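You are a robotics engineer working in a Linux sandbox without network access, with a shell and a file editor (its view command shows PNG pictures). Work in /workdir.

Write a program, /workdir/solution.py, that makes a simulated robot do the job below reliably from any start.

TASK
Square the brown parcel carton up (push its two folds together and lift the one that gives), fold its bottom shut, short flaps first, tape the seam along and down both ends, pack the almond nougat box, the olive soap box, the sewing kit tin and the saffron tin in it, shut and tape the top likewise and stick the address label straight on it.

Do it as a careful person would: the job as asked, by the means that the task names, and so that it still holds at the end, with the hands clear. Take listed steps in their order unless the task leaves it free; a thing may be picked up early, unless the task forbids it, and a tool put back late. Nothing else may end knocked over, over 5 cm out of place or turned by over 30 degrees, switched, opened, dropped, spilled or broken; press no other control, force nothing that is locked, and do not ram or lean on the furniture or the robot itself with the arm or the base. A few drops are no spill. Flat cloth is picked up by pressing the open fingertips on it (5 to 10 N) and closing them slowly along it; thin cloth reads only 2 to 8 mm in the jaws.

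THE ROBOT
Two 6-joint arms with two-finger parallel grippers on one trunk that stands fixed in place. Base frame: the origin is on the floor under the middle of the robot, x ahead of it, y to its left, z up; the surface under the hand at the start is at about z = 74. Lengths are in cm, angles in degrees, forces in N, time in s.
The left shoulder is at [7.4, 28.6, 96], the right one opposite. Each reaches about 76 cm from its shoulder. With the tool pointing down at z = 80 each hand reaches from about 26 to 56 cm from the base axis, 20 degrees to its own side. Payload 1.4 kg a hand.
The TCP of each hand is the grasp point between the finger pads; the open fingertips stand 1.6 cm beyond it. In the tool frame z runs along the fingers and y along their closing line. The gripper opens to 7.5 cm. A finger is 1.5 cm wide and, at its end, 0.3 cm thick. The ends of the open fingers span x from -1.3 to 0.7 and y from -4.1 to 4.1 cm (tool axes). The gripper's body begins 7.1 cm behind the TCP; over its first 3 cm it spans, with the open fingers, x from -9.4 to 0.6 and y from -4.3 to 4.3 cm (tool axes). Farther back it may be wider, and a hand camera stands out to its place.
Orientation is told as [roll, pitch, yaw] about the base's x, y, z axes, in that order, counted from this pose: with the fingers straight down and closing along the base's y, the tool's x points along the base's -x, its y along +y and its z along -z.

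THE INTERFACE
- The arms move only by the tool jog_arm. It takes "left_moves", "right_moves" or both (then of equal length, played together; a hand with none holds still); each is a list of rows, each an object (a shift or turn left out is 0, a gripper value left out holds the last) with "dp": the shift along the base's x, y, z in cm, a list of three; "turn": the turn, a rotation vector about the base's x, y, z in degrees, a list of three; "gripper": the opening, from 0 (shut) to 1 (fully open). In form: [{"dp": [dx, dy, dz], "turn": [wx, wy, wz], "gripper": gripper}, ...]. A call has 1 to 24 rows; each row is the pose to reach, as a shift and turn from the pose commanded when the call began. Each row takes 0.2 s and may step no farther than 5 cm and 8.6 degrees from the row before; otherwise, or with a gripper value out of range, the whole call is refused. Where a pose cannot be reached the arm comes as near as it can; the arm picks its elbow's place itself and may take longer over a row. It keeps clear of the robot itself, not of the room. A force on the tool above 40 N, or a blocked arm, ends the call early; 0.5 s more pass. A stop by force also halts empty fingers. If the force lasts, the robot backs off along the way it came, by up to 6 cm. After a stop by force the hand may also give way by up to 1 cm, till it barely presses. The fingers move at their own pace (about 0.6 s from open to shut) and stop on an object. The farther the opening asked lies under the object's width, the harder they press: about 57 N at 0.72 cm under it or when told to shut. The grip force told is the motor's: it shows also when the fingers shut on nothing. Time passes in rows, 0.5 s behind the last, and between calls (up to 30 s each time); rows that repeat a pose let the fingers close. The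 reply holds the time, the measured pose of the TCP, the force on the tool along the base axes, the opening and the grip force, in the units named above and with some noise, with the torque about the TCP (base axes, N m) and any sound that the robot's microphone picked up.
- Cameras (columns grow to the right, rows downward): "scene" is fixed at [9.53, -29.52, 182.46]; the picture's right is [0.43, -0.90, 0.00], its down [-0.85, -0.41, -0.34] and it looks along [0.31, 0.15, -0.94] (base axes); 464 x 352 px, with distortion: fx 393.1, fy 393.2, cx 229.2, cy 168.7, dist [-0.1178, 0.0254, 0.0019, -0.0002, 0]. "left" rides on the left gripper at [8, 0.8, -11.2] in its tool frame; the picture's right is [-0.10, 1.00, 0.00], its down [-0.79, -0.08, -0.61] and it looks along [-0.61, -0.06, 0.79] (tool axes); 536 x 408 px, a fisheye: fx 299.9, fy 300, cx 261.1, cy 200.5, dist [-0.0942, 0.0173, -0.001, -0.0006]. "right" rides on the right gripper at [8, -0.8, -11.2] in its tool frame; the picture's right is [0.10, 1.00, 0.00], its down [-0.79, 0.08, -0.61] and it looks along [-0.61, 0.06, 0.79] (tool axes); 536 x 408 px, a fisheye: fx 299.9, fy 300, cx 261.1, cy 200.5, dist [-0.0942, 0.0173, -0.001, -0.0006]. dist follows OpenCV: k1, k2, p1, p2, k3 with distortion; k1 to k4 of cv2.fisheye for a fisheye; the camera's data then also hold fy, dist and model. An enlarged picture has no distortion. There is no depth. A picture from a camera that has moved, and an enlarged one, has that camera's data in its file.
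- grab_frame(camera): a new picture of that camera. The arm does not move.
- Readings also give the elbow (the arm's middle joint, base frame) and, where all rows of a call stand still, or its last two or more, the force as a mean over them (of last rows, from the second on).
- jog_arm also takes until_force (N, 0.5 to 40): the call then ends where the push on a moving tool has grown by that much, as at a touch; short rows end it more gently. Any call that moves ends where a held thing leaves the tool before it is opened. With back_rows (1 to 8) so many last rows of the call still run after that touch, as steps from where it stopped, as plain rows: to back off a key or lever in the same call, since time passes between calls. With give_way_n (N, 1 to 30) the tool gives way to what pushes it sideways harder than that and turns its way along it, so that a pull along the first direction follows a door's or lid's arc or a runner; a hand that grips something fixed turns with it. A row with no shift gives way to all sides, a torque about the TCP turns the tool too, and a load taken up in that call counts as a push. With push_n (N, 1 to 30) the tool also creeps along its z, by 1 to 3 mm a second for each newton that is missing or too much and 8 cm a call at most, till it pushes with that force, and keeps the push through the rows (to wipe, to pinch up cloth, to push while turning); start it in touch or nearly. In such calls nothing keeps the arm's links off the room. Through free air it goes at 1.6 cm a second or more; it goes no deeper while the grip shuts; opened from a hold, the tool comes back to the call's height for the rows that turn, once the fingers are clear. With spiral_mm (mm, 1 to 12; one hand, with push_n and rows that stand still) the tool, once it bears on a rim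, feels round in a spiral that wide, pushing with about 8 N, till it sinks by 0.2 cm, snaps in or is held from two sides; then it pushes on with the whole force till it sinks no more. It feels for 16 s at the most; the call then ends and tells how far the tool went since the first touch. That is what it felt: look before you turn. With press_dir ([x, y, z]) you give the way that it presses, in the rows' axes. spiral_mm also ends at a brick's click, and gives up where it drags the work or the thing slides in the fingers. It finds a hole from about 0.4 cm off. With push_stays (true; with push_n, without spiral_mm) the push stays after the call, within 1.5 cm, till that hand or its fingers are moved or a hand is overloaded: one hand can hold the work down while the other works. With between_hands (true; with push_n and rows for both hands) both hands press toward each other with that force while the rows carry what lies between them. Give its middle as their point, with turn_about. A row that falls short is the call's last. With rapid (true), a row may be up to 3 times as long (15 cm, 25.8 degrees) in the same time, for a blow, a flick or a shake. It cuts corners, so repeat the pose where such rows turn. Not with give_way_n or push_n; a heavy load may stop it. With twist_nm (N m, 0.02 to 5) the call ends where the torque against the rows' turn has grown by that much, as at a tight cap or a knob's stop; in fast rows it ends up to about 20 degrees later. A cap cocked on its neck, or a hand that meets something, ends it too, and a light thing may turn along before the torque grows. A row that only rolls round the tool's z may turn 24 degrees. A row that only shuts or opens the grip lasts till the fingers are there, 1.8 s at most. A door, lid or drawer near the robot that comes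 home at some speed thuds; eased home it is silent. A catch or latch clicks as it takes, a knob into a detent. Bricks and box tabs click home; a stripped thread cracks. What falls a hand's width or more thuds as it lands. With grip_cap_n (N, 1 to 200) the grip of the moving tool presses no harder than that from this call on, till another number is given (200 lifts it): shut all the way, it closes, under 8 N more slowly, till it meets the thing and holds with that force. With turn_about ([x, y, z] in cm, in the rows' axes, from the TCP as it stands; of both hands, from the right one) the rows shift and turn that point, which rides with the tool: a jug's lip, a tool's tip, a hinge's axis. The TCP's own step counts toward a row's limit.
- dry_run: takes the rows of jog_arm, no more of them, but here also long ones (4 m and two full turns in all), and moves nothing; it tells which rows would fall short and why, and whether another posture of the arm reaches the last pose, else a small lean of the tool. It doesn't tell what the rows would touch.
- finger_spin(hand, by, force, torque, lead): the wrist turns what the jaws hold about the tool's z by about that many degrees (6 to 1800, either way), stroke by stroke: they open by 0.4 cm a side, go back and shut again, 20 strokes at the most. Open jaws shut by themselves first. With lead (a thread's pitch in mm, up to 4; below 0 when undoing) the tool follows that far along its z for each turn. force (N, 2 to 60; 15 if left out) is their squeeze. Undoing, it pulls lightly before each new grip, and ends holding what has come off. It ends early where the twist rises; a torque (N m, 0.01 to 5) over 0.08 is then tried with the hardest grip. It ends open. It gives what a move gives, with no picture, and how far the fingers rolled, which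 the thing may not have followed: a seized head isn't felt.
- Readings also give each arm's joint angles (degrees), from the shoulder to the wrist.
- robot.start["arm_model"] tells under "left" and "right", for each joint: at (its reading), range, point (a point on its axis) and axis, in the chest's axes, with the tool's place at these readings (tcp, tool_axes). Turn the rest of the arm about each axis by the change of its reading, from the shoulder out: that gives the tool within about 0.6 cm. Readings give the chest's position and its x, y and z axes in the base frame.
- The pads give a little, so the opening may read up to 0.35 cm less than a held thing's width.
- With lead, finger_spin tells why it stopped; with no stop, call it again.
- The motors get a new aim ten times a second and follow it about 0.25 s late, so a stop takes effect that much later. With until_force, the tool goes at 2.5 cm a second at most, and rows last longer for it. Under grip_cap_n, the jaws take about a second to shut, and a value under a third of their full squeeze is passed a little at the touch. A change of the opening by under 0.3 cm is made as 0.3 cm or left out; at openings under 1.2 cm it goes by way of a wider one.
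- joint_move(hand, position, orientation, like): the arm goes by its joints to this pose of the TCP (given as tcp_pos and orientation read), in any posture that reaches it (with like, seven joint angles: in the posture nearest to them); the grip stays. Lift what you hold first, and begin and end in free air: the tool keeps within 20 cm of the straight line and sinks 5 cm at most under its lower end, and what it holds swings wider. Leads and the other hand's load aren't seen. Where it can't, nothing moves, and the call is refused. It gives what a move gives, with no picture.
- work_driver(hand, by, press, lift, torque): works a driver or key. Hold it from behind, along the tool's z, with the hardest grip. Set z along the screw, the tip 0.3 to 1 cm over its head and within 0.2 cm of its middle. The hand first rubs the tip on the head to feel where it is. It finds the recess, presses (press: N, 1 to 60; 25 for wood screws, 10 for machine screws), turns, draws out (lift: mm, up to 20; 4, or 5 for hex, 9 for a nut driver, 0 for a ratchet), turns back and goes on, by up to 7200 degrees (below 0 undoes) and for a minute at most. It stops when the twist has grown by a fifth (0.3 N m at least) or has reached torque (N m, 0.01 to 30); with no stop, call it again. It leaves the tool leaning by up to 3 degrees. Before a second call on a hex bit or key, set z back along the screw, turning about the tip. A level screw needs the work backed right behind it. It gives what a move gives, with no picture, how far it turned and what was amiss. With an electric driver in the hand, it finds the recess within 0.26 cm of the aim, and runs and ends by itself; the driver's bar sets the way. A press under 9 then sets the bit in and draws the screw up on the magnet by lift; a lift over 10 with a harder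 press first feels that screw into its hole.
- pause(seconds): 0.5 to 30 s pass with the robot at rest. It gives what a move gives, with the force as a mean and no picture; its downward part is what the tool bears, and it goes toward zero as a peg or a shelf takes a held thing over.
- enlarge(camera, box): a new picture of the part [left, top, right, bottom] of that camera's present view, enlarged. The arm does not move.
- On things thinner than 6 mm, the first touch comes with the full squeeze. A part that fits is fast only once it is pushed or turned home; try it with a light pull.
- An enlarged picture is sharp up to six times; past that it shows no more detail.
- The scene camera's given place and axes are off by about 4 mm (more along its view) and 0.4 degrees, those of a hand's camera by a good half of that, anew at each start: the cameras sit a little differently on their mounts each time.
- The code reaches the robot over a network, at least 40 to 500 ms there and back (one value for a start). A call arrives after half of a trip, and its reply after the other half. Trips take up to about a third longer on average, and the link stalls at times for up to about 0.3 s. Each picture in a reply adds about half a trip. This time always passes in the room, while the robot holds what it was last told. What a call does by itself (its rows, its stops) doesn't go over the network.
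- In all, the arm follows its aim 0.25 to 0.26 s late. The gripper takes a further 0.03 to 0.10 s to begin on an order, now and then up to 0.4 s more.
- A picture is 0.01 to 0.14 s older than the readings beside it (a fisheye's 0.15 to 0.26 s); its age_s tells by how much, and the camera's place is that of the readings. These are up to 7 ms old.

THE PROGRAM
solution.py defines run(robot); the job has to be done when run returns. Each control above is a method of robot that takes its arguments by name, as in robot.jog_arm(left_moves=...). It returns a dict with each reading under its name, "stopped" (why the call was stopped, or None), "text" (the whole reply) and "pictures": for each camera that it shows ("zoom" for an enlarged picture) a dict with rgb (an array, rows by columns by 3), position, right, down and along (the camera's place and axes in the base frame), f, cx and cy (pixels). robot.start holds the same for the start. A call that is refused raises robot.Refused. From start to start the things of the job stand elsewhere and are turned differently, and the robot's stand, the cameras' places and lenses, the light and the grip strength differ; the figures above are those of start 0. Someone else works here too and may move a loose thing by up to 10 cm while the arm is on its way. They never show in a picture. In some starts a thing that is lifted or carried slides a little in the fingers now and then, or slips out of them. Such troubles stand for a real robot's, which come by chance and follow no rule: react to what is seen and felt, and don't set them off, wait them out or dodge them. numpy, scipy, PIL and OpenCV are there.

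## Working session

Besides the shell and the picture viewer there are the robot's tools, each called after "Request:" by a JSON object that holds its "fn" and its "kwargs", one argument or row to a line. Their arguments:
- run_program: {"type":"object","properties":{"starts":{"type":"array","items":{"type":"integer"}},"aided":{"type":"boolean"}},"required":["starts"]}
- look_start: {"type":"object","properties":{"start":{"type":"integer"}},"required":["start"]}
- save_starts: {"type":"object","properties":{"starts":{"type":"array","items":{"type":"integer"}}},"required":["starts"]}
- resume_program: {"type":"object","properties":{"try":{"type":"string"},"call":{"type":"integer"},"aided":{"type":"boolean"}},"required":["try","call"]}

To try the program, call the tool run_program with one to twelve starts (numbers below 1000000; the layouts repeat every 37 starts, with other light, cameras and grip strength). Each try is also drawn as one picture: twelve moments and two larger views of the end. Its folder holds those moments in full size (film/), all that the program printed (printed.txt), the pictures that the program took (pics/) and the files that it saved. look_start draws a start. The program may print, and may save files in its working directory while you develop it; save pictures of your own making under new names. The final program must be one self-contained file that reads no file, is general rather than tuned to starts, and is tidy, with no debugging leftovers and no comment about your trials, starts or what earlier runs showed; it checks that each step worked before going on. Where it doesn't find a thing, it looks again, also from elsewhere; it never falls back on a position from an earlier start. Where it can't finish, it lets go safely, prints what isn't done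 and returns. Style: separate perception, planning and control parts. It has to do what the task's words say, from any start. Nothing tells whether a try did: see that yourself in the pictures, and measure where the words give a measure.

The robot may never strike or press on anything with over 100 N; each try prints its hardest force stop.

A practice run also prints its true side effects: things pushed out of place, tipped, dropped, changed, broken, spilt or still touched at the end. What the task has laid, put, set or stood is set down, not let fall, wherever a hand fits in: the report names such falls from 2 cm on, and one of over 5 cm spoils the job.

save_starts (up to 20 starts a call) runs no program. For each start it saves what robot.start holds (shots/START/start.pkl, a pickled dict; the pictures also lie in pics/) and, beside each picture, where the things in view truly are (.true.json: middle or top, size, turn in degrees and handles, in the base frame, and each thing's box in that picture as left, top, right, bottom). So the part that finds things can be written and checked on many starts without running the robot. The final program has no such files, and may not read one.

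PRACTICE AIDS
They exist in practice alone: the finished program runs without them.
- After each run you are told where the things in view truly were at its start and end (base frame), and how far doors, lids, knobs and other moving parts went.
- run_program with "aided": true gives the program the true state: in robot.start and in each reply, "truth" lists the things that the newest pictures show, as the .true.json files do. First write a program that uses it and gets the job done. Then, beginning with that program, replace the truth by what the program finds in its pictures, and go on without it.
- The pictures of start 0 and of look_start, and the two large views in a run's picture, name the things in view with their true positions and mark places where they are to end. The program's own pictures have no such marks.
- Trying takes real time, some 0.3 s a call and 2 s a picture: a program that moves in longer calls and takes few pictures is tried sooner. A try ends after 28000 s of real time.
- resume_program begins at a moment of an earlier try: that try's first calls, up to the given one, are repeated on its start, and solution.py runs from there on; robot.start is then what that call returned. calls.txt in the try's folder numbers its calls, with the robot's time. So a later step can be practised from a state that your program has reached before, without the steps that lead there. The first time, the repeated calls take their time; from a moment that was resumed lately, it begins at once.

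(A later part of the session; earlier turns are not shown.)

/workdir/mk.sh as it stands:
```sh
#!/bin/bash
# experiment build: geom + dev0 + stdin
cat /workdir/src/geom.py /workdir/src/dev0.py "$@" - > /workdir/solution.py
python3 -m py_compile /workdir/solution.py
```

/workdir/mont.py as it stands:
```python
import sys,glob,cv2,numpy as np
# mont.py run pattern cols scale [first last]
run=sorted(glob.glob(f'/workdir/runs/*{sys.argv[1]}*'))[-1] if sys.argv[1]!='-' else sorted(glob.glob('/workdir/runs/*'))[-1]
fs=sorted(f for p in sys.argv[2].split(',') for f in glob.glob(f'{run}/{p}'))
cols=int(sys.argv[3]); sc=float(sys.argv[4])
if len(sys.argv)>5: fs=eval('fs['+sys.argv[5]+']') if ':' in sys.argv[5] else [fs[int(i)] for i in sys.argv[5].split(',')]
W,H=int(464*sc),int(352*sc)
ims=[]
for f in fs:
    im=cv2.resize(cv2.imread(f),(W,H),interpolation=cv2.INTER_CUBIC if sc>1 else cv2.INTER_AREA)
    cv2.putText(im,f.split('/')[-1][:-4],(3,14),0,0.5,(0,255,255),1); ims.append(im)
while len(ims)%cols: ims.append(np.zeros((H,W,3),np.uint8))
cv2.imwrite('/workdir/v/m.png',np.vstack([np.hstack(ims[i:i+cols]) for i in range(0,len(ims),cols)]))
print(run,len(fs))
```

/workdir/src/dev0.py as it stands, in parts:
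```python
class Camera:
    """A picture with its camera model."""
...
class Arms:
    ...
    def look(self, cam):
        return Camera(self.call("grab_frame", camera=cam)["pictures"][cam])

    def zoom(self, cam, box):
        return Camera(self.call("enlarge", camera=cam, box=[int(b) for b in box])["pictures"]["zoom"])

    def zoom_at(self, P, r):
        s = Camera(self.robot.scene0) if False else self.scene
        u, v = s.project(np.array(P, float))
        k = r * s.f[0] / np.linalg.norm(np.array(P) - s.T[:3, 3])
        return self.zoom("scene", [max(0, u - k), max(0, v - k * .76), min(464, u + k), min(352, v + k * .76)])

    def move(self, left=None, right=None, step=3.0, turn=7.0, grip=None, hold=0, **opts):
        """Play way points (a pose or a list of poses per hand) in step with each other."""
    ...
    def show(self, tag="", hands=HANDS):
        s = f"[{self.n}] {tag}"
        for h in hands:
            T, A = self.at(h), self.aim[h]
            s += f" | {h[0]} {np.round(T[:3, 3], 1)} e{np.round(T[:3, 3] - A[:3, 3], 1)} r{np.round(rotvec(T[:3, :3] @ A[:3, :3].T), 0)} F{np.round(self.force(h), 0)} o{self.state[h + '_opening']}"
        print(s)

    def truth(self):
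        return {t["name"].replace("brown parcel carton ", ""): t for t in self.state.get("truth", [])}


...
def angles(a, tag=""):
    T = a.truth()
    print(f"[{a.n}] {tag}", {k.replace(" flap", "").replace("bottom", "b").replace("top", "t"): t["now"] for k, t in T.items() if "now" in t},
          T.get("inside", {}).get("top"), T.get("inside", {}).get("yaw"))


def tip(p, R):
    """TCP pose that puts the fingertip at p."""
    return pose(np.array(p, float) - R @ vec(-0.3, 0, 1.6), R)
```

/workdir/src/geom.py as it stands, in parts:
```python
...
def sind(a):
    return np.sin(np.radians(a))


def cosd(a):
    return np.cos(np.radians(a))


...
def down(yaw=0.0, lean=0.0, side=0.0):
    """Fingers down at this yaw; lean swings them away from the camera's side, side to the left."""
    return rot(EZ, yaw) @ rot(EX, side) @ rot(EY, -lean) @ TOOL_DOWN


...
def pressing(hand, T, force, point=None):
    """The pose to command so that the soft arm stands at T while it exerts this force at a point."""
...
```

Request:
{"fn": "run_program", "kwargs": {
  "starts": [7],
  "aided": true
}}

```text
start 7: the program ran to its end; ended at 30 s after 21 calls; force stops 0; side effects: parcel is still touched; picture: runs/007_start7/film.png
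truly, at the start (base frame, cm): brown parcel carton middle [46.0, 4.5, 74.2], turned -90.0 degrees; almond nougat box middle [60.4, -43.7, 75.3], turned -1.0 degrees; brown parcel carton inside top [41.5, 4.5, 82.8], turned -90.0 degrees; olive soap box middle [39.0, -31.2, 75.7], turned -88.0 degrees; sewing kit tin middle [51.2, -30.5, 75.2], turned -71.0 degrees; saffron tin middle [36.4, -46.7, 75.2], turned -98.0 degrees; address label middle [50.5, 42.5, 81.5], turned -90.0 degrees; drawer front panel middle [38.3, -70.0, 77.6], turned -90.0 degrees; softener insert middle [42.5, -53.6, 75.9], turned -87.0 degrees; label feeder middle [53.1, 42.5, 77.7], turned -90.0 degrees; liquid detergent gate middle [55.0, -54.0, 76.8], turned -85.0 degrees; red tape gun middle [49.4, 26.5, 76.9], turned 0.0 degrees; soap drawer body middle [54.6, -70.0, 76.4], turned -90.0 degrees; bleach insert middle [41.5, -85.9, 75.9], turned -94.0 degrees; brown parcel carton left bottom flap middle [37.0, 8.0, 74.9], turned to 0.0 degrees (shut 90.0, open 0.0); brown parcel carton left wall middle [46.0, 8.0, 74.9], turned to 2.0 degrees (shut 90.0, open 0.0)
truly, at the end (base frame, cm): brown parcel carton middle [46.7, -3.5, 74.2], turned -91.0 degrees; almond nougat box middle [60.4, -43.7, 75.3], turned -1.0 degrees; brown parcel carton inside top [42.3, -3.4, 82.8], turned -91.0 degrees; olive soap box middle [38.6, -34.8, 75.7], turned -94.0 degrees; sewing kit tin middle [51.3, -35.3, 75.2], turned -88.0 degrees; saffron tin middle [36.4, -46.7, 75.2], turned -98.0 degrees; address label middle [50.5, 42.5, 81.5], turned -90.0 degrees; brown parcel carton left wall middle [46.8, 0.1, 74.9], turned to 2.0 degrees (shut 90.0, open 0.0); brown parcel carton left bottom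 flap middle [37.8, 0.3, 74.9], turned to 0.1 degrees (shut 90.0, open 0.0); brown parcel carton left top flap middle [55.8, -0.2, 74.9], turned to 0.1 degrees (shut 90.0, open 0.0); brown parcel carton front bottom flap middle [37.3, -3.2, 74.2], turned to 0.1 degrees (shut 90.0, open 0.0); brown parcel carton front top flap middle [56.1, -3.7, 74.2], turned to 0.1 degrees (shut 90.0, open 0.0); brown parcel carton back wall middle [46.3, -20.4, 75.2], turned to 178.0 degrees (shut 90.0, open 0.0); brown parcel carton right bottom flap middle [37.2, -23.7, 74.5], turned to -0.1 degrees (shut 90.0, open 0.0); red tape gun middle [49.4, 26.5, 76.9], turned 0.0 degrees; brown parcel carton back bottom flap middle [36.9, -20.2, 75.1], turned to 0.4 degrees (shut 90.0, open 0.0)
truly, parts that move: brown parcel carton left bottom flap turns from 90 (shut) to 0 (open) degrees: 0 at the start, 0 to 0.1 on the way, 0.1 at the end; brown parcel carton left wall turns from 90 (shut) to 0 (open) degrees: 2 at the start, 2 to 2 on the way, 2 at the end; brown parcel carton right wall turns from 90 (shut) to 0 (open) degrees: 2 at the start, 2 to 2 on the way, 2 at the end; brown parcel carton back wall turns from 90 (shut) to 0 (open) degrees: 178 at the start, 178 to 178 on the way, 178 at the end; brown parcel carton right bottom flap turns from 90 (shut) to 0 (open) degrees: -0 at the start, -0.1 to -0 on the way, -0.1 at the end; brown parcel carton left top flap turns from 90 (shut) to 0 (open) degrees: 0 at the start, 0 to 0.1 on the way, 0.1 at the end; brown parcel carton back bottom flap turns from 90 (shut) to 0 (open) degrees: 0 at the start, 0 to 0.4 on the way, 0.4 at the end; brown parcel carton back top flap turns from 90 (shut) to 0 (open) degrees: 0 at the start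, 0 to 0 on the way, 0 at the end
  75.9] e[ 0.3 -1.5 -0.2] r[-3. -0. -1.] F[ 0. -3.  0.] o0.0
[4] 8 | l [45.2 16.7 75.9] e[ 0.2  3.2 -0.5] r[ 6. -0.  2.] F[0. 8. 2.] o0.0 | r [ 45.2 -24.3  76.6] e[ 0.1 -3.3 -1. ] r[-7. -0. -2.] F[-1. -6. -2.] o0.0
[5] 11 | l [45.2 16.6 75.9] e[ 0.2  4.6 -1.1] r[9. 0. 3.] F[-1.  9.  2.] o0.0 | r [ 45.1 -24.2  76.7] e[ 0.3 -4.6 -1.3] r[-9. -0. -2.] F[  3. -10.  -2.] o0.0
[6] 14 | l [45.2 16.5 75.9] e[ 0.4  5.9 -1.6] r[12.  0.  4.] F[ 1. 12.  2.] o0.0 | r [ 45.  -24.1  76.7] e[ 0.5 -5.9 -1.7] r[-12.  -1.  -3.] F[  3. -13.  -0.] o0.0
[7] 17 | l [45.3 16.4 75.9] e[ 0.6  7.2 -2.2] r[15. -0.  5.] F[-0. 14.  3.] o0.0 | r [ 45.  -24.   76.7] e[ 0.7 -7.2 -2.3] r[-15.  -1.  -3.] F[ -3. -16.  -0.] o0.0
[8] 20 | l [45.3 16.3 76. ] e[ 0.9  8.5 -2.8] r[18. -0.  6.] F[-1. 17.  2.] o0.0 | r [ 44.9 -23.9  76.7] e[ 1.  -8.4 -2.8] r[-18.  -2.  -4.] F[ -4. -20.   1.] o0.0
[9]  {'left wall': 2.0, 'right wall': 2.0, 'left b': 0.0, 'back wall': 178.0, 'right b': -0.0, 'left t': 0.0, 'front b': 0.0, 'back b': 0.0} [41.4, 5.1, 83.1] -91.0
[10]  | l [45.7 12.3 75.9] e[0.5 0.7 0.3] r[ 2. -1.  1.] F[ 2.  1. -1.] o0.0 | r [ 45.3 -21.6  88.9] e[-0.1 -0.1 -0.3] r[-1.  0. -0.] F[ 5. -1. -1.] o0.0
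[11]  {'left wall': 2.0, 'left t': 0.1, 'left b': 0.1, 'right wall': 2.0, 'back wall': 178.0, 'front t': 0.1, 'front b': 0.1, 'right b': -0.1} [41.3, -0.3, 82.8] -89.0
[12]  | l [46.2  9.7 75.7] e[1.  0.9 0.4] r[ 1. -1.  1.] F[1. 3. 2.] o0.0 | r [ 45.4 -17.1  91.2] e[ 0.  -0.1 -0.1] r[-0.  0.  0.] F[ 1. -0.  0.] o0.0
[13]  {'left wall': 2.0, 'left b': 0.1, 'left t': 0.1, 'back wall': 178.0, 'front b': 0.1, 'front t': 0.1, 'right wall': 2.0, 'back b': 0.4} [42.2, -2.9, 82.8] -91.0
[14]  | l [46.   9.5 75.6] e[0.9 0.5 0.5] r[ 1. -1.  1.] F[0. 2. 2.] o0.0 | r [ 45.4 -11.4  90.8] e[0.1 0.2 0.5] r[ 0. -0.  0.] F[-0. -0.  1.] o0.0
[15]  {'left wall': 2.0, 'left b': 0.1, 'left t': 0.1, 'front b': 0.1, 'front t': 0.1, 'back wall': 178.0, 'back b': 0.4, 'right wall': 2.0} [42.3, -3.3, 82.8] -91.0
[17]  {'left wall': 2.0, 'left b': 0.1, 'left t': 0.1, 'back wall': 178.0, 'front b': 0.1, 'front t': 0.1, 'right wall': 2.0, 'back b': 0.4} [42.3, -3.3, 82.8] -91.0
[19]  {'left wall': 2.0, 'left b': 0.1, 'left t': 0.1, 'back wall': 178.0, 'right wall': 2.0, 'front b': 0.1, 'right b': -0.1, 'back b': 0.4, 'front t': 0.1} [42.3, -3.3, 82.8] -91.0
[21]  {'left wall': 2.0, 'left b': 0.1, 'left t': 0.1, 'right wall': 2.0, 'front b': 0.1, 'front t': 0.1, 'back wall': 178.0, 'right b': -0.1} [42.3, -3.4, 82.8] -91.0
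```

```bash
cd /workdir; ./mk.sh <<'EOF'
def run(robot):
    a=Arms(robot); a.scene=Camera(robot.start['pictures']['scene'])
    RL,RR=down(0,10,5),down(0,10,-5)
    a.move(left=tip([46,17.8,84],RL),right=tip([46,-25,84],RR),grip={'left':0,'right':0},hold=2)
    a.move(left=tip([46,17.8,73.5],RL),right=tip([46,-25,73.5],RR),hold=2,step=1.5); a.show()
    def P(h,p,R,F): return pressing(h,tip(p,R),np.array(F,float),p)
    for f in (4,8,12,16,20,25):
        a.move(left=P('left',[46,16.9,74.3],RL,[0,-f,-2]),right=P('right',[46,-24.5,74.3],RR,[0,f,min(f/4,3)-1]),hold=2,step=1); a.show(f,['right'])
        a.look('right'); angles(a)
        if a.truth().get('back wall',{'now':0})['now']<172: break
    a.look('scene'); angles(a)
EOF
```

```text
(no output)
```

Request:
{"fn": "run_program", "kwargs": {
  "starts": [7],
  "aided": true
}}

```text
start 7: the program ran to its end; ended at 17 s after 15 calls; force stops 0; side effects: parcel back is still touched; parcel left is still touched; picture: runs/008_start7/film.png
truly, at the start (base frame, cm): brown parcel carton middle [46.0, 4.5, 74.2], turned -90.0 degrees; almond nougat box middle [60.4, -43.7, 75.3], turned -1.0 degrees; brown parcel carton inside top [41.5, 4.5, 82.8], turned -90.0 degrees; olive soap box middle [39.0, -31.2, 75.7], turned -88.0 degrees; sewing kit tin middle [51.2, -30.5, 75.2], turned -71.0 degrees; saffron tin middle [36.4, -46.7, 75.2], turned -98.0 degrees; address label middle [50.5, 42.5, 81.5], turned -90.0 degrees; drawer front panel middle [38.3, -70.0, 77.6], turned -90.0 degrees; softener insert middle [42.5, -53.6, 75.9], turned -87.0 degrees; label feeder middle [53.1, 42.5, 77.7], turned -90.0 degrees; liquid detergent gate middle [55.0, -54.0, 76.8], turned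 -85.0 degrees; red tape gun middle [49.4, 26.5, 76.9], turned 0.0 degrees; soap drawer body middle [54.6, -70.0, 76.4], turned -90.0 degrees; bleach insert middle [41.5, -85.9, 75.9], turned -94.0 degrees; brown parcel carton left bottom flap middle [37.0, 8.0, 74.9], turned to 0.0 degrees (shut 90.0, open 0.0); brown parcel carton left wall middle [46.0, 8.0, 74.9], turned to 2.0 degrees (shut 90.0, open 0.0)
truly, at the end (base frame, cm): brown parcel carton middle [45.9, 4.8, 74.2], turned -91.0 degrees; almond nougat box middle [60.4, -43.7, 75.3], turned -1.0 degrees; brown parcel carton inside top [41.4, 4.9, 82.8], turned -91.0 degrees; olive soap box middle [39.0, -31.2, 75.7], turned -88.0 degrees; sewing kit tin middle [50.5, -36.2, 75.2], turned -71.0 degrees; saffron tin middle [36.4, -46.7, 75.2], turned -98.0 degrees; address label middle [50.5, 42.5, 81.5], turned -90.0 degrees; brown parcel carton left wall middle [45.9, 8.3, 74.9], turned to 2.0 degrees (shut 90.0, open 0.0); brown parcel carton left bottom flap middle [36.9, 8.4, 74.9], turned to 0.0 degrees (shut 90.0, open 0.0); red tape gun middle [49.4, 26.5, 76.9], turned 0.0 degrees; brown parcel carton back wall middle [45.7, -12.2, 75.2], turned to 178.0 degrees (shut 90.0, open 0.0); brown parcel carton right bottom flap middle [36.6, -15.6, 74.5], turned to -0.0 degrees (shut 90.0, open 0.0); brown parcel carton left top flap middle [54.9, 8.2, 74.9], turned to 0.0 degrees (shut 90.0, open 0.0); brown parcel carton front bottom flap middle [36.5, 4.9, 74.2], turned to 0.0 degrees (shut 90.0, open 0.0); brown parcel carton back bottom flap middle [36.3, -12.1, 75.2], turned to 0.0 degrees (shut 90.0, open 0.0); brown parcel carton back top flap middle [55.1, -12.3, 75.2], turned to 0.0 degrees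 (shut 90.0, open 0.0)
truly, parts that move: brown parcel carton left bottom flap turns from 90 (shut) to 0 (open) degrees: 0 at the start, 0 to 0 on the way, 0 at the end; brown parcel carton left wall turns from 90 (shut) to 0 (open) degrees: 2 at the start, 2 to 2 on the way, 2 at the end; brown parcel carton right wall turns from 90 (shut) to 0 (open) degrees: 2 at the start, 2 to 2 on the way, 2 at the end; brown parcel carton back wall turns from 90 (shut) to 0 (open) degrees: 178 at the start, 178 to 178 on the way, 178 at the end; brown parcel carton right bottom flap turns from 90 (shut) to 0 (open) degrees: -0 at the start, -0 to -0 on the way, -0 at the end; brown parcel carton left top flap turns from 90 (shut) to 0 (open) degrees: 0 at the start, 0 to 0 on the way, 0 at the end; brown parcel carton back bottom flap turns from 90 (shut) to 0 (open) degrees: 0 at the start, 0 to 0 on the way, 0 at the end; brown parcel carton back top flap turns from 90 (shut) to 0 (open) degrees: 0 at the start, 0 to 0 on the way, 0 at the end
[2]  | l [45.5 17.6 75.7] e[ 0.1 -0.1  0.7] r[-0. -0.  0.] F[-0.  1.  4.] o0.0 | r [ 45.8 -24.8  75.6] e[0.3 0.  0.6] r[ 0. -0. -0.] F[-1. -1.  4.] o0.0
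[3] 4 | r [ 45.5 -24.1  75.7] e[-0.2 -1.9 -0.2] r[-3.  1. -1.] F[ 1. -3. -1.] o0.0
[4]  {'left wall': 2.0, 'left b': 0.0, 'back wall': 178.0, 'right b': -0.0, 'left t': 0.0, 'front b': 0.0, 'back b': 0.0, 'back t': 0.0} [41.5, 4.9, 82.9] -90.0
[5] 8 | r [ 45.5 -24.   75.8] e[-0.6 -3.9 -0.5] r[-8.  1. -2.] F[-0. -8. -1.] o0.0
[6]  {'left wall': 2.0, 'left b': 0.0, 'back wall': 178.0, 'right b': -0.0, 'left t': 0.0, 'front b': 0.0, 'back b': 0.0, 'back t': 0.0} [41.5, 4.9, 82.9] -90.0
[7] 12 | r [ 45.4 -23.9  76. ] e[-0.9 -6.  -0.9] r[-12.   2.  -3.] F[  1. -10.  -1.] o0.0
[8]  {'left wall': 2.0, 'left b': 0.0, 'back wall': 178.0, 'right b': -0.0, 'left t': 0.0, 'front b': 0.0, 'back b': 0.0, 'back t': 0.0} [41.4, 5.0, 82.9] -90.0
[9] 16 | r [ 45.4 -23.7  76.2] e[-0.8 -8.  -1.1] r[-16.   2.  -3.] F[  1. -14.  -1.] o0.0
[10]  {'left wall': 2.0, 'left b': 0.0, 'back wall': 178.0, 'right b': -0.0, 'left t': 0.0, 'front b': 0.0, 'back b': 0.0, 'back t': 0.0} [41.5, 5.0, 83.0] -90.0
[11] 20 | r [ 45.4 -23.6  76.2] e[ -0.7 -10.   -1.7] r[-20.   2.  -4.] F[ -2. -19.   0.] o0.0
[12]  {'left wall': 2.0, 'left b': 0.0, 'back wall': 178.0, 'right b': -0.0, 'left t': 0.0, 'front b': 0.0, 'back b': 0.0, 'back t': 0.0} [41.5, 5.0, 83.0] -90.0
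  stopped: 13 stopped in row 6 (left hand): the arm was blocked (hand on something outside); the commanded pose is now the measured one
[13] 25 | r [ 45.  -24.3  76.2] e[0. 0. 0.] r[0. 0. 0.] F[ 0. -1.  0.] o0.0
[14]  {'left wall': 2.0, 'left b': 0.0, 'back wall': 178.0, 'right b': -0.0, 'left t': 0.0, 'front b': 0.0, 'back b': 0.0, 'back t': 0.0} [41.4, 4.9, 82.9] -91.0
[15]  {'left wall': 2.0, 'left b': 0.0, 'back wall': 178.0, 'right b': -0.0, 'left t': 0.0, 'front b': 0.0, 'back b': 0.0, 'back t': 0.0} [41.4, 4.9, 82.8] -91.0
```

```bash
cd /workdir; ./mk.sh <<'EOF'
def run(robot):
    a=Arms(robot); a.scene=Camera(robot.start['pictures']['scene'])
    RL,RR=down(0,10,-35),down(0,10,35)
    def C(t): return tip([45,-7.5+1.5-17*cosd(t)*(1-t/600),74+17*sind(t)*(1-t/600)],RR)
    a.aim={'left':tip([45,15.3,74],RL),'right':C(60)}
    a.look('left');a.look('right');a.zoom('left',[200,100,320,190]);a.zoom('right',[200,100,320,190])
    for t in range(63,91,3):
        a.move(right=C(t),hold=1); a.show(t)
        a.look('right'); angles(a)
        if a.truth().get('right wall',{'now':0})['now']>8: break
    a.look('left');a.zoom('left',[200,100,320,190]);a.zoom('right',[200,100,320,190])
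EOF
```

```text
(no output)
```

Request:
{"fn": "resume_program", "kwargs": {
  "try": "runs/006_start7",
  "call": 18,
  "aided": true
}}

```text
start 7: the program crashed; ended at 19 s after 0 calls; force stops 0; side effects: parcel is still touched; parcel right is still touched; parcel left is still touched; parcel gun is still touched; picture: runs/009_start7/film.png
truly, at the start (base frame, cm): brown parcel carton middle [46.0, 4.5, 74.2], turned -90.0 degrees; almond nougat box middle [60.4, -43.7, 75.3], turned -1.0 degrees; brown parcel carton inside top [41.5, 4.5, 82.8], turned -90.0 degrees; olive soap box middle [39.0, -31.2, 75.7], turned -88.0 degrees; sewing kit tin middle [51.2, -30.5, 75.2], turned -71.0 degrees; saffron tin middle [36.4, -46.7, 75.2], turned -98.0 degrees; address label middle [50.5, 42.5, 81.5], turned -90.0 degrees; drawer front panel middle [38.3, -70.0, 77.6], turned -90.0 degrees; softener insert middle [42.5, -53.6, 75.9], turned -87.0 degrees; label feeder middle [53.1, 42.5, 77.7], turned -90.0 degrees; liquid detergent gate middle [55.0, -54.0, 76.8], turned -85.0 degrees; red tape gun middle [49.4, 26.5, 76.9], turned 0.0 degrees; soap drawer body middle [54.6, -70.0, 76.4], turned -90.0 degrees; bleach insert middle [41.5, -85.9, 75.9], turned -94.0 degrees; brown parcel carton left bottom flap middle [37.0, 8.0, 74.9], turned to 0.0 degrees (shut 90.0, open 0.0); brown parcel carton left wall middle [46.0, 8.0, 74.9], turned to 2.0 degrees (shut 90.0, open 0.0)
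truly, at the end (base frame, cm): brown parcel carton middle [46.9, 5.6, 77.5], turned -88.0 degrees; almond nougat box middle [60.4, -43.7, 75.3], turned -1.0 degrees; brown parcel carton inside top [42.2, 7.7, 85.8], turned -88.0 degrees; olive soap box middle [39.0, -31.2, 75.7], turned -88.0 degrees; sewing kit tin middle [51.2, -30.5, 75.2], turned -71.0 degrees; saffron tin middle [36.4, -46.7, 75.2], turned -98.0 degrees; address label middle [50.5, 42.5, 81.5], turned -90.0 degrees; brown parcel carton left wall middle [46.8, 9.2, 77.2], turned to 2.0 degrees (shut 90.0, open 0.0); brown parcel carton right wall middle [47.7, -14.1, 83.3], turned to 2.0 degrees (shut 90.0, open 0.0); red tape gun middle [49.5, 26.9, 76.9], turned 0.0 degrees; brown parcel carton left bottom flap middle [37.8, 8.8, 77.1], turned to 0.0 degrees (shut 90.0, open 0.0); brown parcel carton right bottom flap middle [38.7, -14.4, 83.2], turned to -0.0 degrees (shut 90.0, open 0.0); brown parcel carton back wall middle [47.5, -10.5, 83.0], turned to 178.0 degrees (shut 90.0, open 0.0); brown parcel carton left top flap middle [55.7, 9.6, 77.3], turned to 0.0 degrees (shut 90.0, open 0.0); brown parcel carton front bottom flap middle [37.5, 5.2, 77.4], turned to 0.1 degrees (shut 90.0, open 0.0); brown parcel carton back bottom flap middle [38.2, -10.9, 82.9], turned to 0.0 degrees (shut 90.0, open 0.0)
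truly, parts that move: brown parcel carton left bottom flap turns from 90 (shut) to 0 (open) degrees: 0 at the start, 0 to 0 on the way, 0 at the end; brown parcel carton left wall turns from 90 (shut) to 0 (open) degrees: 2 at the start, 2 to 2 on the way, 2 at the end; brown parcel carton right wall turns from 90 (shut) to 0 (open) degrees: 2 at the start, 2 to 2 on the way, 2 at the end; brown parcel carton right bottom flap turns from 90 (shut) to 0 (open) degrees: -0 at the start, -0 to -0 on the way, -0 at the end; brown parcel carton back wall turns from 90 (shut) to 0 (open) degrees: 178 at the start, 178 to 178 on the way, 178 at the end; brown parcel carton left top flap turns from 90 (shut) to 0 (open) degrees: 0 at the start, 0 to 0 on the way, 0 at the end; brown parcel carton back bottom flap turns from 90 (shut) to 0 (open) degrees: 0 at the start, 0 to 0 on the way, 0 at the end; brown parcel carton front bottom flap turns from 90 (shut) to 0 (open) degrees: 0 at the start, 0 to 0.1 on the way, 0.1 at the end
Traceback (most recent call last):
  File "solution.py", line 334, in run
    a=Arms(robot); a.scene=Camera(robot.start['pictures']['scene'])
                                  ~~~~~~~~~~~~~~~~~~~~~~~^^^^^^^^^
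KeyError: 'scene'
```

```bash
cd /workdir; sed -i "s/; a.scene=Camera(robot.start\['pictures'\]\['scene'\])//" solution.py; sed -i "s/        s = Camera(self.robot.scene0) if False else self.scene/        if not hasattr(self, 'scene'): self.scene = self.look('scene')\n        s = self.scene/" src/dev0.py
```

```text
(no output)
```

Request:
{"fn": "resume_program", "kwargs": {
  "try": "runs/006_start7",
  "call": 18,
  "aided": true
}}

```text
start 7: the program ran to its end; ended at 31 s after 27 calls; force stops 0; side effects: parcel is still touched; parcel left is still touched; parcel right is still touched; parcel gun is still touched; picture: runs/010_start7/film.png
truly, at the start (base frame, cm): brown parcel carton middle [46.0, 4.5, 74.2], turned -90.0 degrees; almond nougat box middle [60.4, -43.7, 75.3], turned -1.0 degrees; brown parcel carton inside top [41.5, 4.5, 82.8], turned -90.0 degrees; olive soap box middle [39.0, -31.2, 75.7], turned -88.0 degrees; sewing kit tin middle [51.2, -30.5, 75.2], turned -71.0 degrees; saffron tin middle [36.4, -46.7, 75.2], turned -98.0 degrees; address label middle [50.5, 42.5, 81.5], turned -90.0 degrees; drawer front panel middle [38.3, -70.0, 77.6], turned -90.0 degrees; softener insert middle [42.5, -53.6, 75.9], turned -87.0 degrees; label feeder middle [53.1, 42.5, 77.7], turned -90.0 degrees; liquid detergent gate middle [55.0, -54.0, 76.8], turned -85.0 degrees; red tape gun middle [49.4, 26.5, 76.9], turned 0.0 degrees; soap drawer body middle [54.6, -70.0, 76.4], turned -90.0 degrees; bleach insert middle [41.5, -85.9, 75.9], turned -94.0 degrees; brown parcel carton left bottom flap middle [37.0, 8.0, 74.9], turned to 0.0 degrees (shut 90.0, open 0.0); brown parcel carton left wall middle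 [46.0, 8.0, 74.9], turned to 2.0 degrees (shut 90.0, open 0.0)
truly, at the end (base frame, cm): brown parcel carton middle [47.9, 7.7, 78.3], turned -81.0 degrees; almond nougat box middle [60.4, -43.7, 75.3], turned -1.0 degrees; brown parcel carton inside top [42.9, 9.9, 86.4], turned -81.0 degrees; olive soap box middle [39.0, -31.2, 75.7], turned -88.0 degrees; sewing kit tin middle [51.2, -30.5, 75.2], turned -71.0 degrees; saffron tin middle [36.4, -46.7, 75.2], turned -98.0 degrees; address label middle [50.5, 42.5, 81.5], turned -90.0 degrees; brown parcel carton left wall middle [47.3, 11.2, 77.8], turned to 2.1 degrees (shut 90.0, open 0.0); brown parcel carton right wall middle [50.9, -11.3, 85.5], turned to 2.1 degrees (shut 90.0, open 0.0); red tape gun middle [49.8, 27.9, 76.9], turned 0.0 degrees; brown parcel carton right bottom flap middle [42.0, -12.7, 85.3], turned to -0.0 degrees (shut 90.0, open 0.0); brown parcel carton left bottom flap middle [38.5, 9.8, 77.6], turned to -0.0 degrees (shut 90.0, open 0.0); brown parcel carton back wall middle [50.3, -7.7, 85.0], turned to 177.9 degrees (shut 90.0, open 0.0); brown parcel carton left top flap middle [56.2, 12.7, 77.9], turned to 0.0 degrees (shut 90.0, open 0.0); brown parcel carton back bottom flap middle [41.0, -9.3, 84.8], turned to 0.0 degrees (shut 90.0, open 0.0); brown parcel carton front bottom flap middle [38.6, 6.2, 78.1], turned to 0.4 degrees (shut 90.0, open 0.0)
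truly, parts that move: brown parcel carton left bottom flap turns from 90 (shut) to 0 (open) degrees: 0 at the start, 0 to 0 on the way, -0 at the end; brown parcel carton left wall turns from 90 (shut) to 0 (open) degrees: 2 at the start, 2 to 2.1 on the way, 2.1 at the end; brown parcel carton right wall turns from 90 (shut) to 0 (open) degrees: 2 at the start, 2 to 2.1 on the way, 2.1 at the end; brown parcel carton right bottom flap turns from 90 (shut) to 0 (open) degrees: -0 at the start, -0 to -0 on the way, -0 at the end; brown parcel carton back wall turns from 90 (shut) to 0 (open) degrees: 178 at the start, 177.9 to 178 on the way, 177.9 at the end; brown parcel carton left top flap turns from 90 (shut) to 0 (open) degrees: 0 at the start, 0 to 0 on the way, 0 at the end; brown parcel carton front bottom flap turns from 90 (shut) to 0 (open) degrees: 0.1 at the start, 0.1 to 0.4 on the way, 0.4 at the end; brown parcel carton back bottom flap turns from 90 (shut) to 0 (open) degrees: 0 at the start, 0 to 0 on the way, 0 at the end
-19.   4.] o0.0
[10]  {'left wall': 2.0, 'right wall': 2.0, 'left b': 0.0, 'right b': -0.0, 'back wall': 178.0, 'left t': 0.0, 'front b': 0.4, 'back b': 0.0} [42.4, 8.5, 86.0] -87.0
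[11] 72 | l [45.2 18.4 75.7] e[0.8 2.2 0.4] r[ 3. -1.  2.] F[-2.  9.  8.] o0.0 | r [ 47.6 -20.7  88.2] e[ 3.2 -9.2 -1.3] r[-18.  -6.  -8.] F[ -0. -20.   5.] o0.0
[12]  {'left wall': 2.0, 'right wall': 2.0, 'left b': -0.0, 'right b': -0.0, 'back wall': 178.0, 'left t': 0.0, 'front b': 0.4, 'back b': 0.0} [42.6, 8.8, 86.0] -86.0
[13] 75 | l [45.2 18.5 75.7] e[0.8 2.4 0.5] r[ 3. -1.  3.] F[-2.  9.  8.] o0.0 | r [ 47.9 -20.4  88.5] e[ 3.5 -9.6 -1.1] r[-19.  -6.  -8.] F[  3. -23.   7.] o0.0
[14]  {'left wall': 2.0, 'right wall': 2.0, 'left b': -0.0, 'right b': -0.0, 'back wall': 178.0, 'left t': 0.0, 'front b': 0.4, 'back b': 0.0} [42.6, 9.0, 86.1] -86.0
[15] 78 | l [45.3 18.7 75.7] e[0.8 2.5 0.4] r[ 3. -1.  3.] F[-4. 10.  8.] o0.0 | r [ 48.1 -20.1  88.7] e[  3.7 -10.2  -1. ] r[-19.  -7.  -9.] F[ -0. -21.   6.] o0.0
[16]  {'left wall': 2.0, 'right wall': 2.0, 'left b': -0.0, 'right b': -0.0, 'back wall': 178.0, 'left t': 0.0, 'front b': 0.4, 'back b': 0.0} [42.5, 9.2, 86.1] -85.0
[17] 81 | l [45.3 18.9 75.7] e[0.9 2.7 0.5] r[ 4. -1.  3.] F[-2. 10.  8.] o0.0 | r [ 48.7 -19.6  89.2] e[  4.3 -10.5  -0.5] r[-20.  -8. -10.] F[  1. -23.   6.] o0.0
[18]  {'left wall': 2.1, 'right wall': 2.1, 'right b': -0.0, 'left b': -0.0, 'back wall': 177.9, 'left t': 0.0, 'back b': 0.0, 'front b': 0.4} [42.4, 9.4, 86.3] -84.0
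[19] 84 | l [45.3 19.  75.7] e[0.9 2.8 0.5] r[ 4. -1.  3.] F[-4. 10.  9.] o0.0 | r [ 49.3 -19.3  89.4] e[  4.9 -10.9  -0.3] r[-20.  -9. -11.] F[ -1. -24.   6.] o0.0
[20]  {'left wall': 2.1, 'right wall': 2.1, 'right b': -0.0, 'left b': -0.0, 'back wall': 177.9, 'left t': 0.0, 'back b': 0.0, 'front b': 0.4} [42.6, 9.6, 86.3] -83.0
[21] 87 | l [45.3 19.1 75.7] e[0.9 2.9 0.5] r[ 4. -1.  3.] F[-3. 10. 10.] o0.0 | r [ 50.  -19.   89.7] e[  5.6 -11.3  -0.1] r[-21. -10. -12.] F[  1. -24.   8.] o0.0
[22]  {'left wall': 2.1, 'right wall': 2.1, 'right b': -0.0, 'left b': -0.0, 'back wall': 177.9, 'left t': 0.0, 'back b': 0.0, 'front b': 0.4} [42.8, 9.7, 86.4] -82.0
[23] 90 | l [45.3 19.2 75.7] e[0.9 3.1 0.5] r[ 5. -1.  3.] F[-3. 10.  9.] o0.0 | r [ 50.4 -18.6  89.8] e[  6.  -11.8   0.1] r[-21. -11. -12.] F[  2. -24.   7.] o0.0
[24]  {'left wall': 2.1, 'right wall': 2.1, 'right b': -0.0, 'left b': -0.0, 'back wall': 177.9, 'left t': 0.0, 'back b': 0.0, 'front b': 0.4} [42.9, 9.9, 86.4] -81.0
```

```bash
cd /workdir; ls runs/010_start7/pics/*.png | wc -l; python3 mont.py - 'pics/*zoom.png' 2 1.2; cp v/m.png v/m1.png; python3 mont.py - 'pics/*left.png,pics/*right.png' 4 0.6 -4:; python3 -c "
import cv2,numpy as np
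a=cv2.imread('v/m1.png');b=cv2.imread('v/m.png');cv2.imwrite('v/m.png',np.vstack([a[-844:],cv2.resize(b,(a.shape[1],b.shape[0]))]))"
```

```text
17
/workdir/runs/010_start7 4
/workdir/runs/010_start7 4
```

View /workdir/v/m.png

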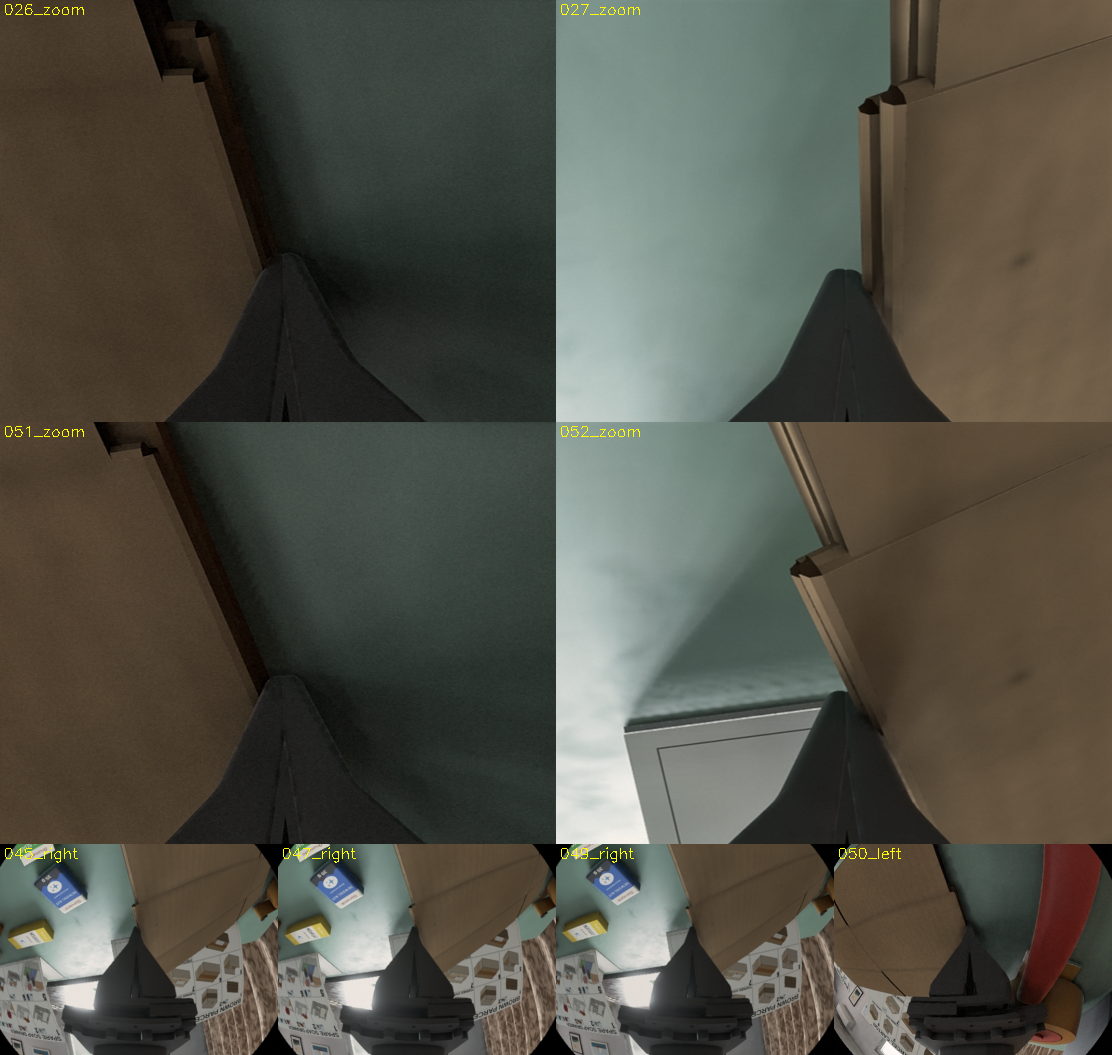

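```bash
cd /workdir
./mk.sh <<'EOF'
def run(robot):
    a=Arms(robot)
    RL,RR=down(0,5,-27),down(0,5,32)
    a.move(left=tip([46,17.8,84],RL),right=tip([46,-26,84],RR),grip={'left':0,'right':1.3},hold=2)
    a.move(left=tip([46,17.8,73.5],RL),right=tip([46,-26,73.9],RR),hold=2,step=1.5); a.show()
    def P(h,p,R,F): return pressing(h,tip(p,R),np.array(F,float),p)
    for f in (4,8,12,16,20):
        a.move(left=P('left',[46,16.9,74.3],RL,[0,-f,-2]),right=P('right',[46,-25,74.5],RR,[0,f,min(f/3,4)-2.5]),hold=2,step=1); a.show(f)
        a.look('right'); t=a.truth().get('back wall',{'now':0})['now']; print(t)
        if f==4: a.zoom('left',[200,100,320,190]);a.zoom('right',[200,100,320,190])
        if t<172: break
    a.look('scene'); angles(a)
EOF
```

```text
(no output)
```

Request:
{"fn": "run_program", "kwargs": {
  "starts": [7],
  "aided": true
}}

```text
start 7: the program ran to its end; ended at 14 s after 15 calls; force stops 0; side effects: parcel is still touched; parcel back is still touched; parcel left is still touched; picture: runs/011_start7/film.png
truly, at the start (base frame, cm): brown parcel carton middle [46.0, 4.5, 74.2], turned -90.0 degrees; almond nougat box middle [60.4, -43.7, 75.3], turned -1.0 degrees; brown parcel carton inside top [41.5, 4.5, 82.8], turned -90.0 degrees; olive soap box middle [39.0, -31.2, 75.7], turned -88.0 degrees; sewing kit tin middle [51.2, -30.5, 75.2], turned -71.0 degrees; saffron tin middle [36.4, -46.7, 75.2], turned -98.0 degrees; address label middle [50.5, 42.5, 81.5], turned -90.0 degrees; drawer front panel middle [38.3, -70.0, 77.6], turned -90.0 degrees; softener insert middle [42.5, -53.6, 75.9], turned -87.0 degrees; label feeder middle [53.1, 42.5, 77.7], turned -90.0 degrees; liquid detergent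 gate middle [55.0, -54.0, 76.8], turned -85.0 degrees; red tape gun middle [49.4, 26.5, 76.9], turned 0.0 degrees; soap drawer body middle [54.6, -70.0, 76.4], turned -90.0 degrees; bleach insert middle [41.5, -85.9, 75.9], turned -94.0 degrees; brown parcel carton left bottom flap middle [37.0, 8.0, 74.9], turned to 0.0 degrees (shut 90.0, open 0.0); brown parcel carton left wall middle [46.0, 8.0, 74.9], turned to 2.0 degrees (shut 90.0, open 0.0)
truly, at the end (base frame, cm): brown parcel carton middle [46.0, 4.9, 74.2], turned -91.0 degrees; almond nougat box middle [60.4, -43.7, 75.3], turned -1.0 degrees; brown parcel carton inside top [41.6, 4.9, 82.8], turned -91.0 degrees; olive soap box middle [39.0, -31.2, 75.7], turned -88.0 degrees; sewing kit tin middle [51.2, -30.5, 75.2], turned -71.0 degrees; saffron tin middle [36.4, -46.7, 75.2], turned -98.0 degrees; address label middle [50.5, 42.5, 81.5], turned -90.0 degrees; brown parcel carton left wall middle [46.1, 8.4, 74.9], turned to 2.0 degrees (shut 90.0, open 0.0); brown parcel carton right wall middle [45.8, -15.6, 74.5], turned to 2.0 degrees (shut 90.0, open 0.0); red tape gun middle [49.4, 26.5, 76.9], turned 0.0 degrees; brown parcel carton left bottom flap middle [37.1, 8.5, 74.9], turned to 0.0 degrees (shut 90.0, open 0.0); brown parcel carton left top flap middle [55.1, 8.3, 74.9], turned to 0.0 degrees (shut 90.0, open 0.0); brown parcel carton right bottom flap middle [36.8, -15.5, 74.5], turned to -0.0 degrees (shut 90.0, open 0.0); brown parcel carton back wall middle [45.8, -12.1, 75.2], turned to 178.0 degrees (shut 90.0, open 0.0); brown parcel carton right top flap middle [54.8, -15.7, 74.5], turned to -0.0 degrees (shut 90.0, open 0.0); brown parcel carton front bottom flap middle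 [36.7, 5.0, 74.2], turned to 0.0 degrees (shut 90.0, open 0.0)
truly, parts that move: brown parcel carton left bottom flap turns from 90 (shut) to 0 (open) degrees: 0 at the start, 0 to 0 on the way, 0 at the end; brown parcel carton left wall turns from 90 (shut) to 0 (open) degrees: 2 at the start, 2 to 2 on the way, 2 at the end; brown parcel carton right wall turns from 90 (shut) to 0 (open) degrees: 2 at the start, 2 to 2 on the way, 2 at the end; brown parcel carton left top flap turns from 90 (shut) to 0 (open) degrees: 0 at the start, 0 to 0 on the way, 0 at the end; brown parcel carton right bottom flap turns from 90 (shut) to 0 (open) degrees: -0 at the start, -0 to -0 on the way, -0 at the end; brown parcel carton back wall turns from 90 (shut) to 0 (open) degrees: 178 at the start, 178 to 178 on the way, 178 at the end; brown parcel carton back bottom flap turns from 90 (shut) to 0 (open) degrees: 0 at the start, 0 to 0 on the way, 0 at the end; brown parcel carton front bottom flap turns from 90 (shut) to 0 (open) degrees: 0 at the start, 0 to 0 on the way, 0 at the end
[2]  | l [46.  18.5 75.9] e[ 0.5 -0.   1. ] r[-0. -1. -0.] F[-0.  1.  3.] o0.0 | r [ 45.9 -26.9  76.4] e[ 0.3 -0.1  1.2] r[-0. -0.  0.] F[-1. -1.  4.] o1.35
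[3] 4 | l [45.5 17.3 75.9] e[0.4 1.2 0.2] r[ 1. -1.  1.] F[-1.  3.  2.] o0.0 | r [ 45.6 -25.7  76.2] e[ 0.5 -1.4  0.1] r[-2. -1. -1.] F[ 1. -4.  2.] o1.35
178.0
[7] 8 | l [45.6 17.1 75.9] e[ 0.6  2.8 -0.5] r[ 5. -1.  2.] F[-0.  8.  2.] o0.0 | r [ 45.5 -25.5  76.3] e[ 0.7 -3.1 -0.8] r[-6. -2. -1.] F[ 1. -7.  2.] o1.31
178.0
[9] 12 | l [45.5 17.  75.9] e[ 0.8  4.3 -1.2] r[ 9. -1.  3.] F[-0. 11.  1.] o0.0 | r [ 45.4 -25.3  76.3] e[ 0.8 -4.7 -1.9] r[-10.  -2.  -1.] F[  1. -12.  -0.] o1.25
178.0
[11] 16 | l [45.5 16.9 75.9] e[ 1.2  5.8 -2. ] r[12. -1.  4.] F[-0. 15.  2.] o0.0 | r [ 45.3 -25.2  76.4] e[ 1.2 -6.1 -2.6] r[-14.  -3.  -2.] F[ -1. -15.   0.] o1.23
178.0
[13] 20 | l [45.5 16.7 76. ] e[ 1.5  7.2 -2.8] r[15. -2.  5.] F[ 1. 19.  3.] o0.0 | r [ 45.2 -25.1  76.4] e[ 1.6 -7.5 -3.3] r[-17.  -5.  -2.] F[ -0. -19.  -1.] o1.22
178.0
[15]  {'left wall': 2.0, 'right wall': 2.0, 'left b': 0.0, 'left t': 0.0, 'right b': -0.0, 'back wall': 178.0, 'right t': -0.0, 'front b': 0.0} [41.6, 4.9, 82.8] -91.0
```

```bash
cd /workdir; ./mk.sh <<'EOF'
def run(robot):
    a=Arms(robot)
    RL,RR=down(0,5,-27),down(0,5,32)
    def P(h,p,R,F): return pressing(h,tip(p,R),np.array(F,float),p)
    f=20
    a.aim=dict(left=P('left',[46,16.9,74.3],RL,[0,-f,-2]),right=P('right',[46,-25,74.5],RR,[0,f,1.5]))
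    for dz in (1,2,3,5,7,10):
        a.move(right=P('right',[46,-25+dz*dz/82,74.5+dz],RR,[0,f,1.5-f*dz/41]),hold=2,step=1); a.show(dz,['right'])
        a.look('right'); t=a.truth().get('back wall',{'now':0})['now']; print(t)
        if dz==2: a.zoom('left',[200,100,320,190]);a.zoom('right',[200,100,320,190])
        if t<172: break
    a.zoom('left',[200,100,320,190]);a.zoom('right',[200,100,320,190])
    a.look('scene'); angles(a)
EOF
```

```text
(no output)
```

Request:
{"fn": "resume_program", "kwargs": {
  "try": "runs/011_start7",
  "call": 13,
  "aided": true
}}

```text
start 7: the program ran to its end; ended at 18 s after 11 calls; force stops 0; side effects: parcel is still touched; parcel back is still touched; parcel left is still touched; picture: runs/012_start7/film.png
truly, at the start (base frame, cm): brown parcel carton middle [46.0, 4.5, 74.2], turned -90.0 degrees; almond nougat box middle [60.4, -43.7, 75.3], turned -1.0 degrees; brown parcel carton inside top [41.5, 4.5, 82.8], turned -90.0 degrees; olive soap box middle [39.0, -31.2, 75.7], turned -88.0 degrees; sewing kit tin middle [51.2, -30.5, 75.2], turned -71.0 degrees; saffron tin middle [36.4, -46.7, 75.2], turned -98.0 degrees; address label middle [50.5, 42.5, 81.5], turned -90.0 degrees; drawer front panel middle [38.3, -70.0, 77.6], turned -90.0 degrees; softener insert middle [42.5, -53.6, 75.9], turned -87.0 degrees; label feeder middle [53.1, 42.5, 77.7], turned -90.0 degrees; liquid detergent gate middle [55.0, -54.0, 76.8], turned -85.0 degrees; red tape gun middle [49.4, 26.5, 76.9], turned 0.0 degrees; soap drawer body middle [54.6, -70.0, 76.4], turned -90.0 degrees; bleach insert middle [41.5, -85.9, 75.9], turned -94.0 degrees; brown parcel carton left bottom flap middle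 [37.0, 8.0, 74.9], turned to 0.0 degrees (shut 90.0, open 0.0); brown parcel carton left wall middle [46.0, 8.0, 74.9], turned to 2.0 degrees (shut 90.0, open 0.0)
truly, at the end (base frame, cm): brown parcel carton middle [45.9, 4.9, 74.2], turned -91.0 degrees; almond nougat box middle [60.4, -43.7, 75.3], turned -1.0 degrees; brown parcel carton inside top [41.5, 5.0, 82.8], turned -91.0 degrees; olive soap box middle [39.0, -31.2, 75.7], turned -88.0 degrees; sewing kit tin middle [51.2, -30.5, 75.2], turned -71.0 degrees; saffron tin middle [36.4, -46.7, 75.2], turned -98.0 degrees; address label middle [50.5, 42.5, 81.5], turned -90.0 degrees; brown parcel carton left wall middle [46.0, 8.5, 76.1], turned to 10.6 degrees (shut 90.0, open 0.0); brown parcel carton right wall middle [45.5, -15.5, 75.7], turned to 10.6 degrees (shut 90.0, open 0.0); red tape gun middle [49.4, 26.5, 76.9], turned 0.0 degrees; brown parcel carton left bottom flap middle [37.0, 8.7, 76.1], turned to 0.0 degrees (shut 90.0, open 0.0); brown parcel carton left top flap middle [55.0, 8.4, 76.1], turned to 0.0 degrees (shut 90.0, open 0.0); brown parcel carton right bottom flap middle [36.5, -15.3, 75.7], turned to -0.0 degrees (shut 90.0, open 0.0); brown parcel carton back wall middle [45.6, -11.8, 77.7], turned to 169.4 degrees (shut 90.0, open 0.0); brown parcel carton right top flap middle [54.5, -15.7, 75.7], turned to -0.0 degrees (shut 90.0, open 0.0); brown parcel carton front bottom flap middle [36.6, 5.1, 74.2], turned to 0.0 degrees (shut 90.0, open 0.0)
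truly, parts that move: brown parcel carton left bottom flap turns from 90 (shut) to 0 (open) degrees: 0 at the start, 0 to 0 on the way, 0 at the end; brown parcel carton left wall turns from 90 (shut) to 0 (open) degrees: 2 at the start, 2 to 10.6 on the way, 10.6 at the end; brown parcel carton right wall turns from 90 (shut) to 0 (open) degrees: 2 at the start, 2 to 10.6 on the way, 10.6 at the end; brown parcel carton left top flap turns from 90 (shut) to 0 (open) degrees: 0 at the start, 0 to 0 on the way, 0 at the end; brown parcel carton right bottom flap turns from 90 (shut) to 0 (open) degrees: -0 at the start, -0 to -0 on the way, -0 at the end; brown parcel carton back wall turns from 90 (shut) to 0 (open) degrees: 178 at the start, 169.4 to 178 on the way, 169.4 at the end; brown parcel carton back bottom flap turns from 90 (shut) to 0 (open) degrees: 0 at the start, 0 to 0 on the way, 0 at the end; brown parcel carton front bottom flap turns from 90 (shut) to 0 (open) degrees: 0 at the start, 0 to 0 on the way, 0 at the end
[1] 1 | r [ 45.1 -25.1  76.9] e[ 1.5 -7.4 -3.7] r[-17.  -5.  -2.] F[  1. -18.  -1.] o1.22
176.3
[3] 2 | r [ 45.  -25.   77.9] e[ 1.5 -7.3 -3.5] r[-16.  -5.  -2.] F[  1. -18.  -0.] o1.22
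172.8
[7] 3 | r [ 44.9 -24.8  78.9] e[ 1.4 -7.2 -3.3] r[-16.  -4.  -2.] F[ -1. -17.   1.] o1.22
169.4
[11]  {'left wall': 10.6, 'right wall': 10.6, 'left b': 0.0, 'left t': 0.0, 'right b': -0.0, 'back wall': 169.4, 'right t': -0.0, 'front b': 0.0} [41.5, 5.0, 82.8] -91.0
```

```bash
cd /workdir; python3 mont.py - 'pics/*zoom.png' 4 0.75
```

```text
/workdir/runs/012_start7 4
```

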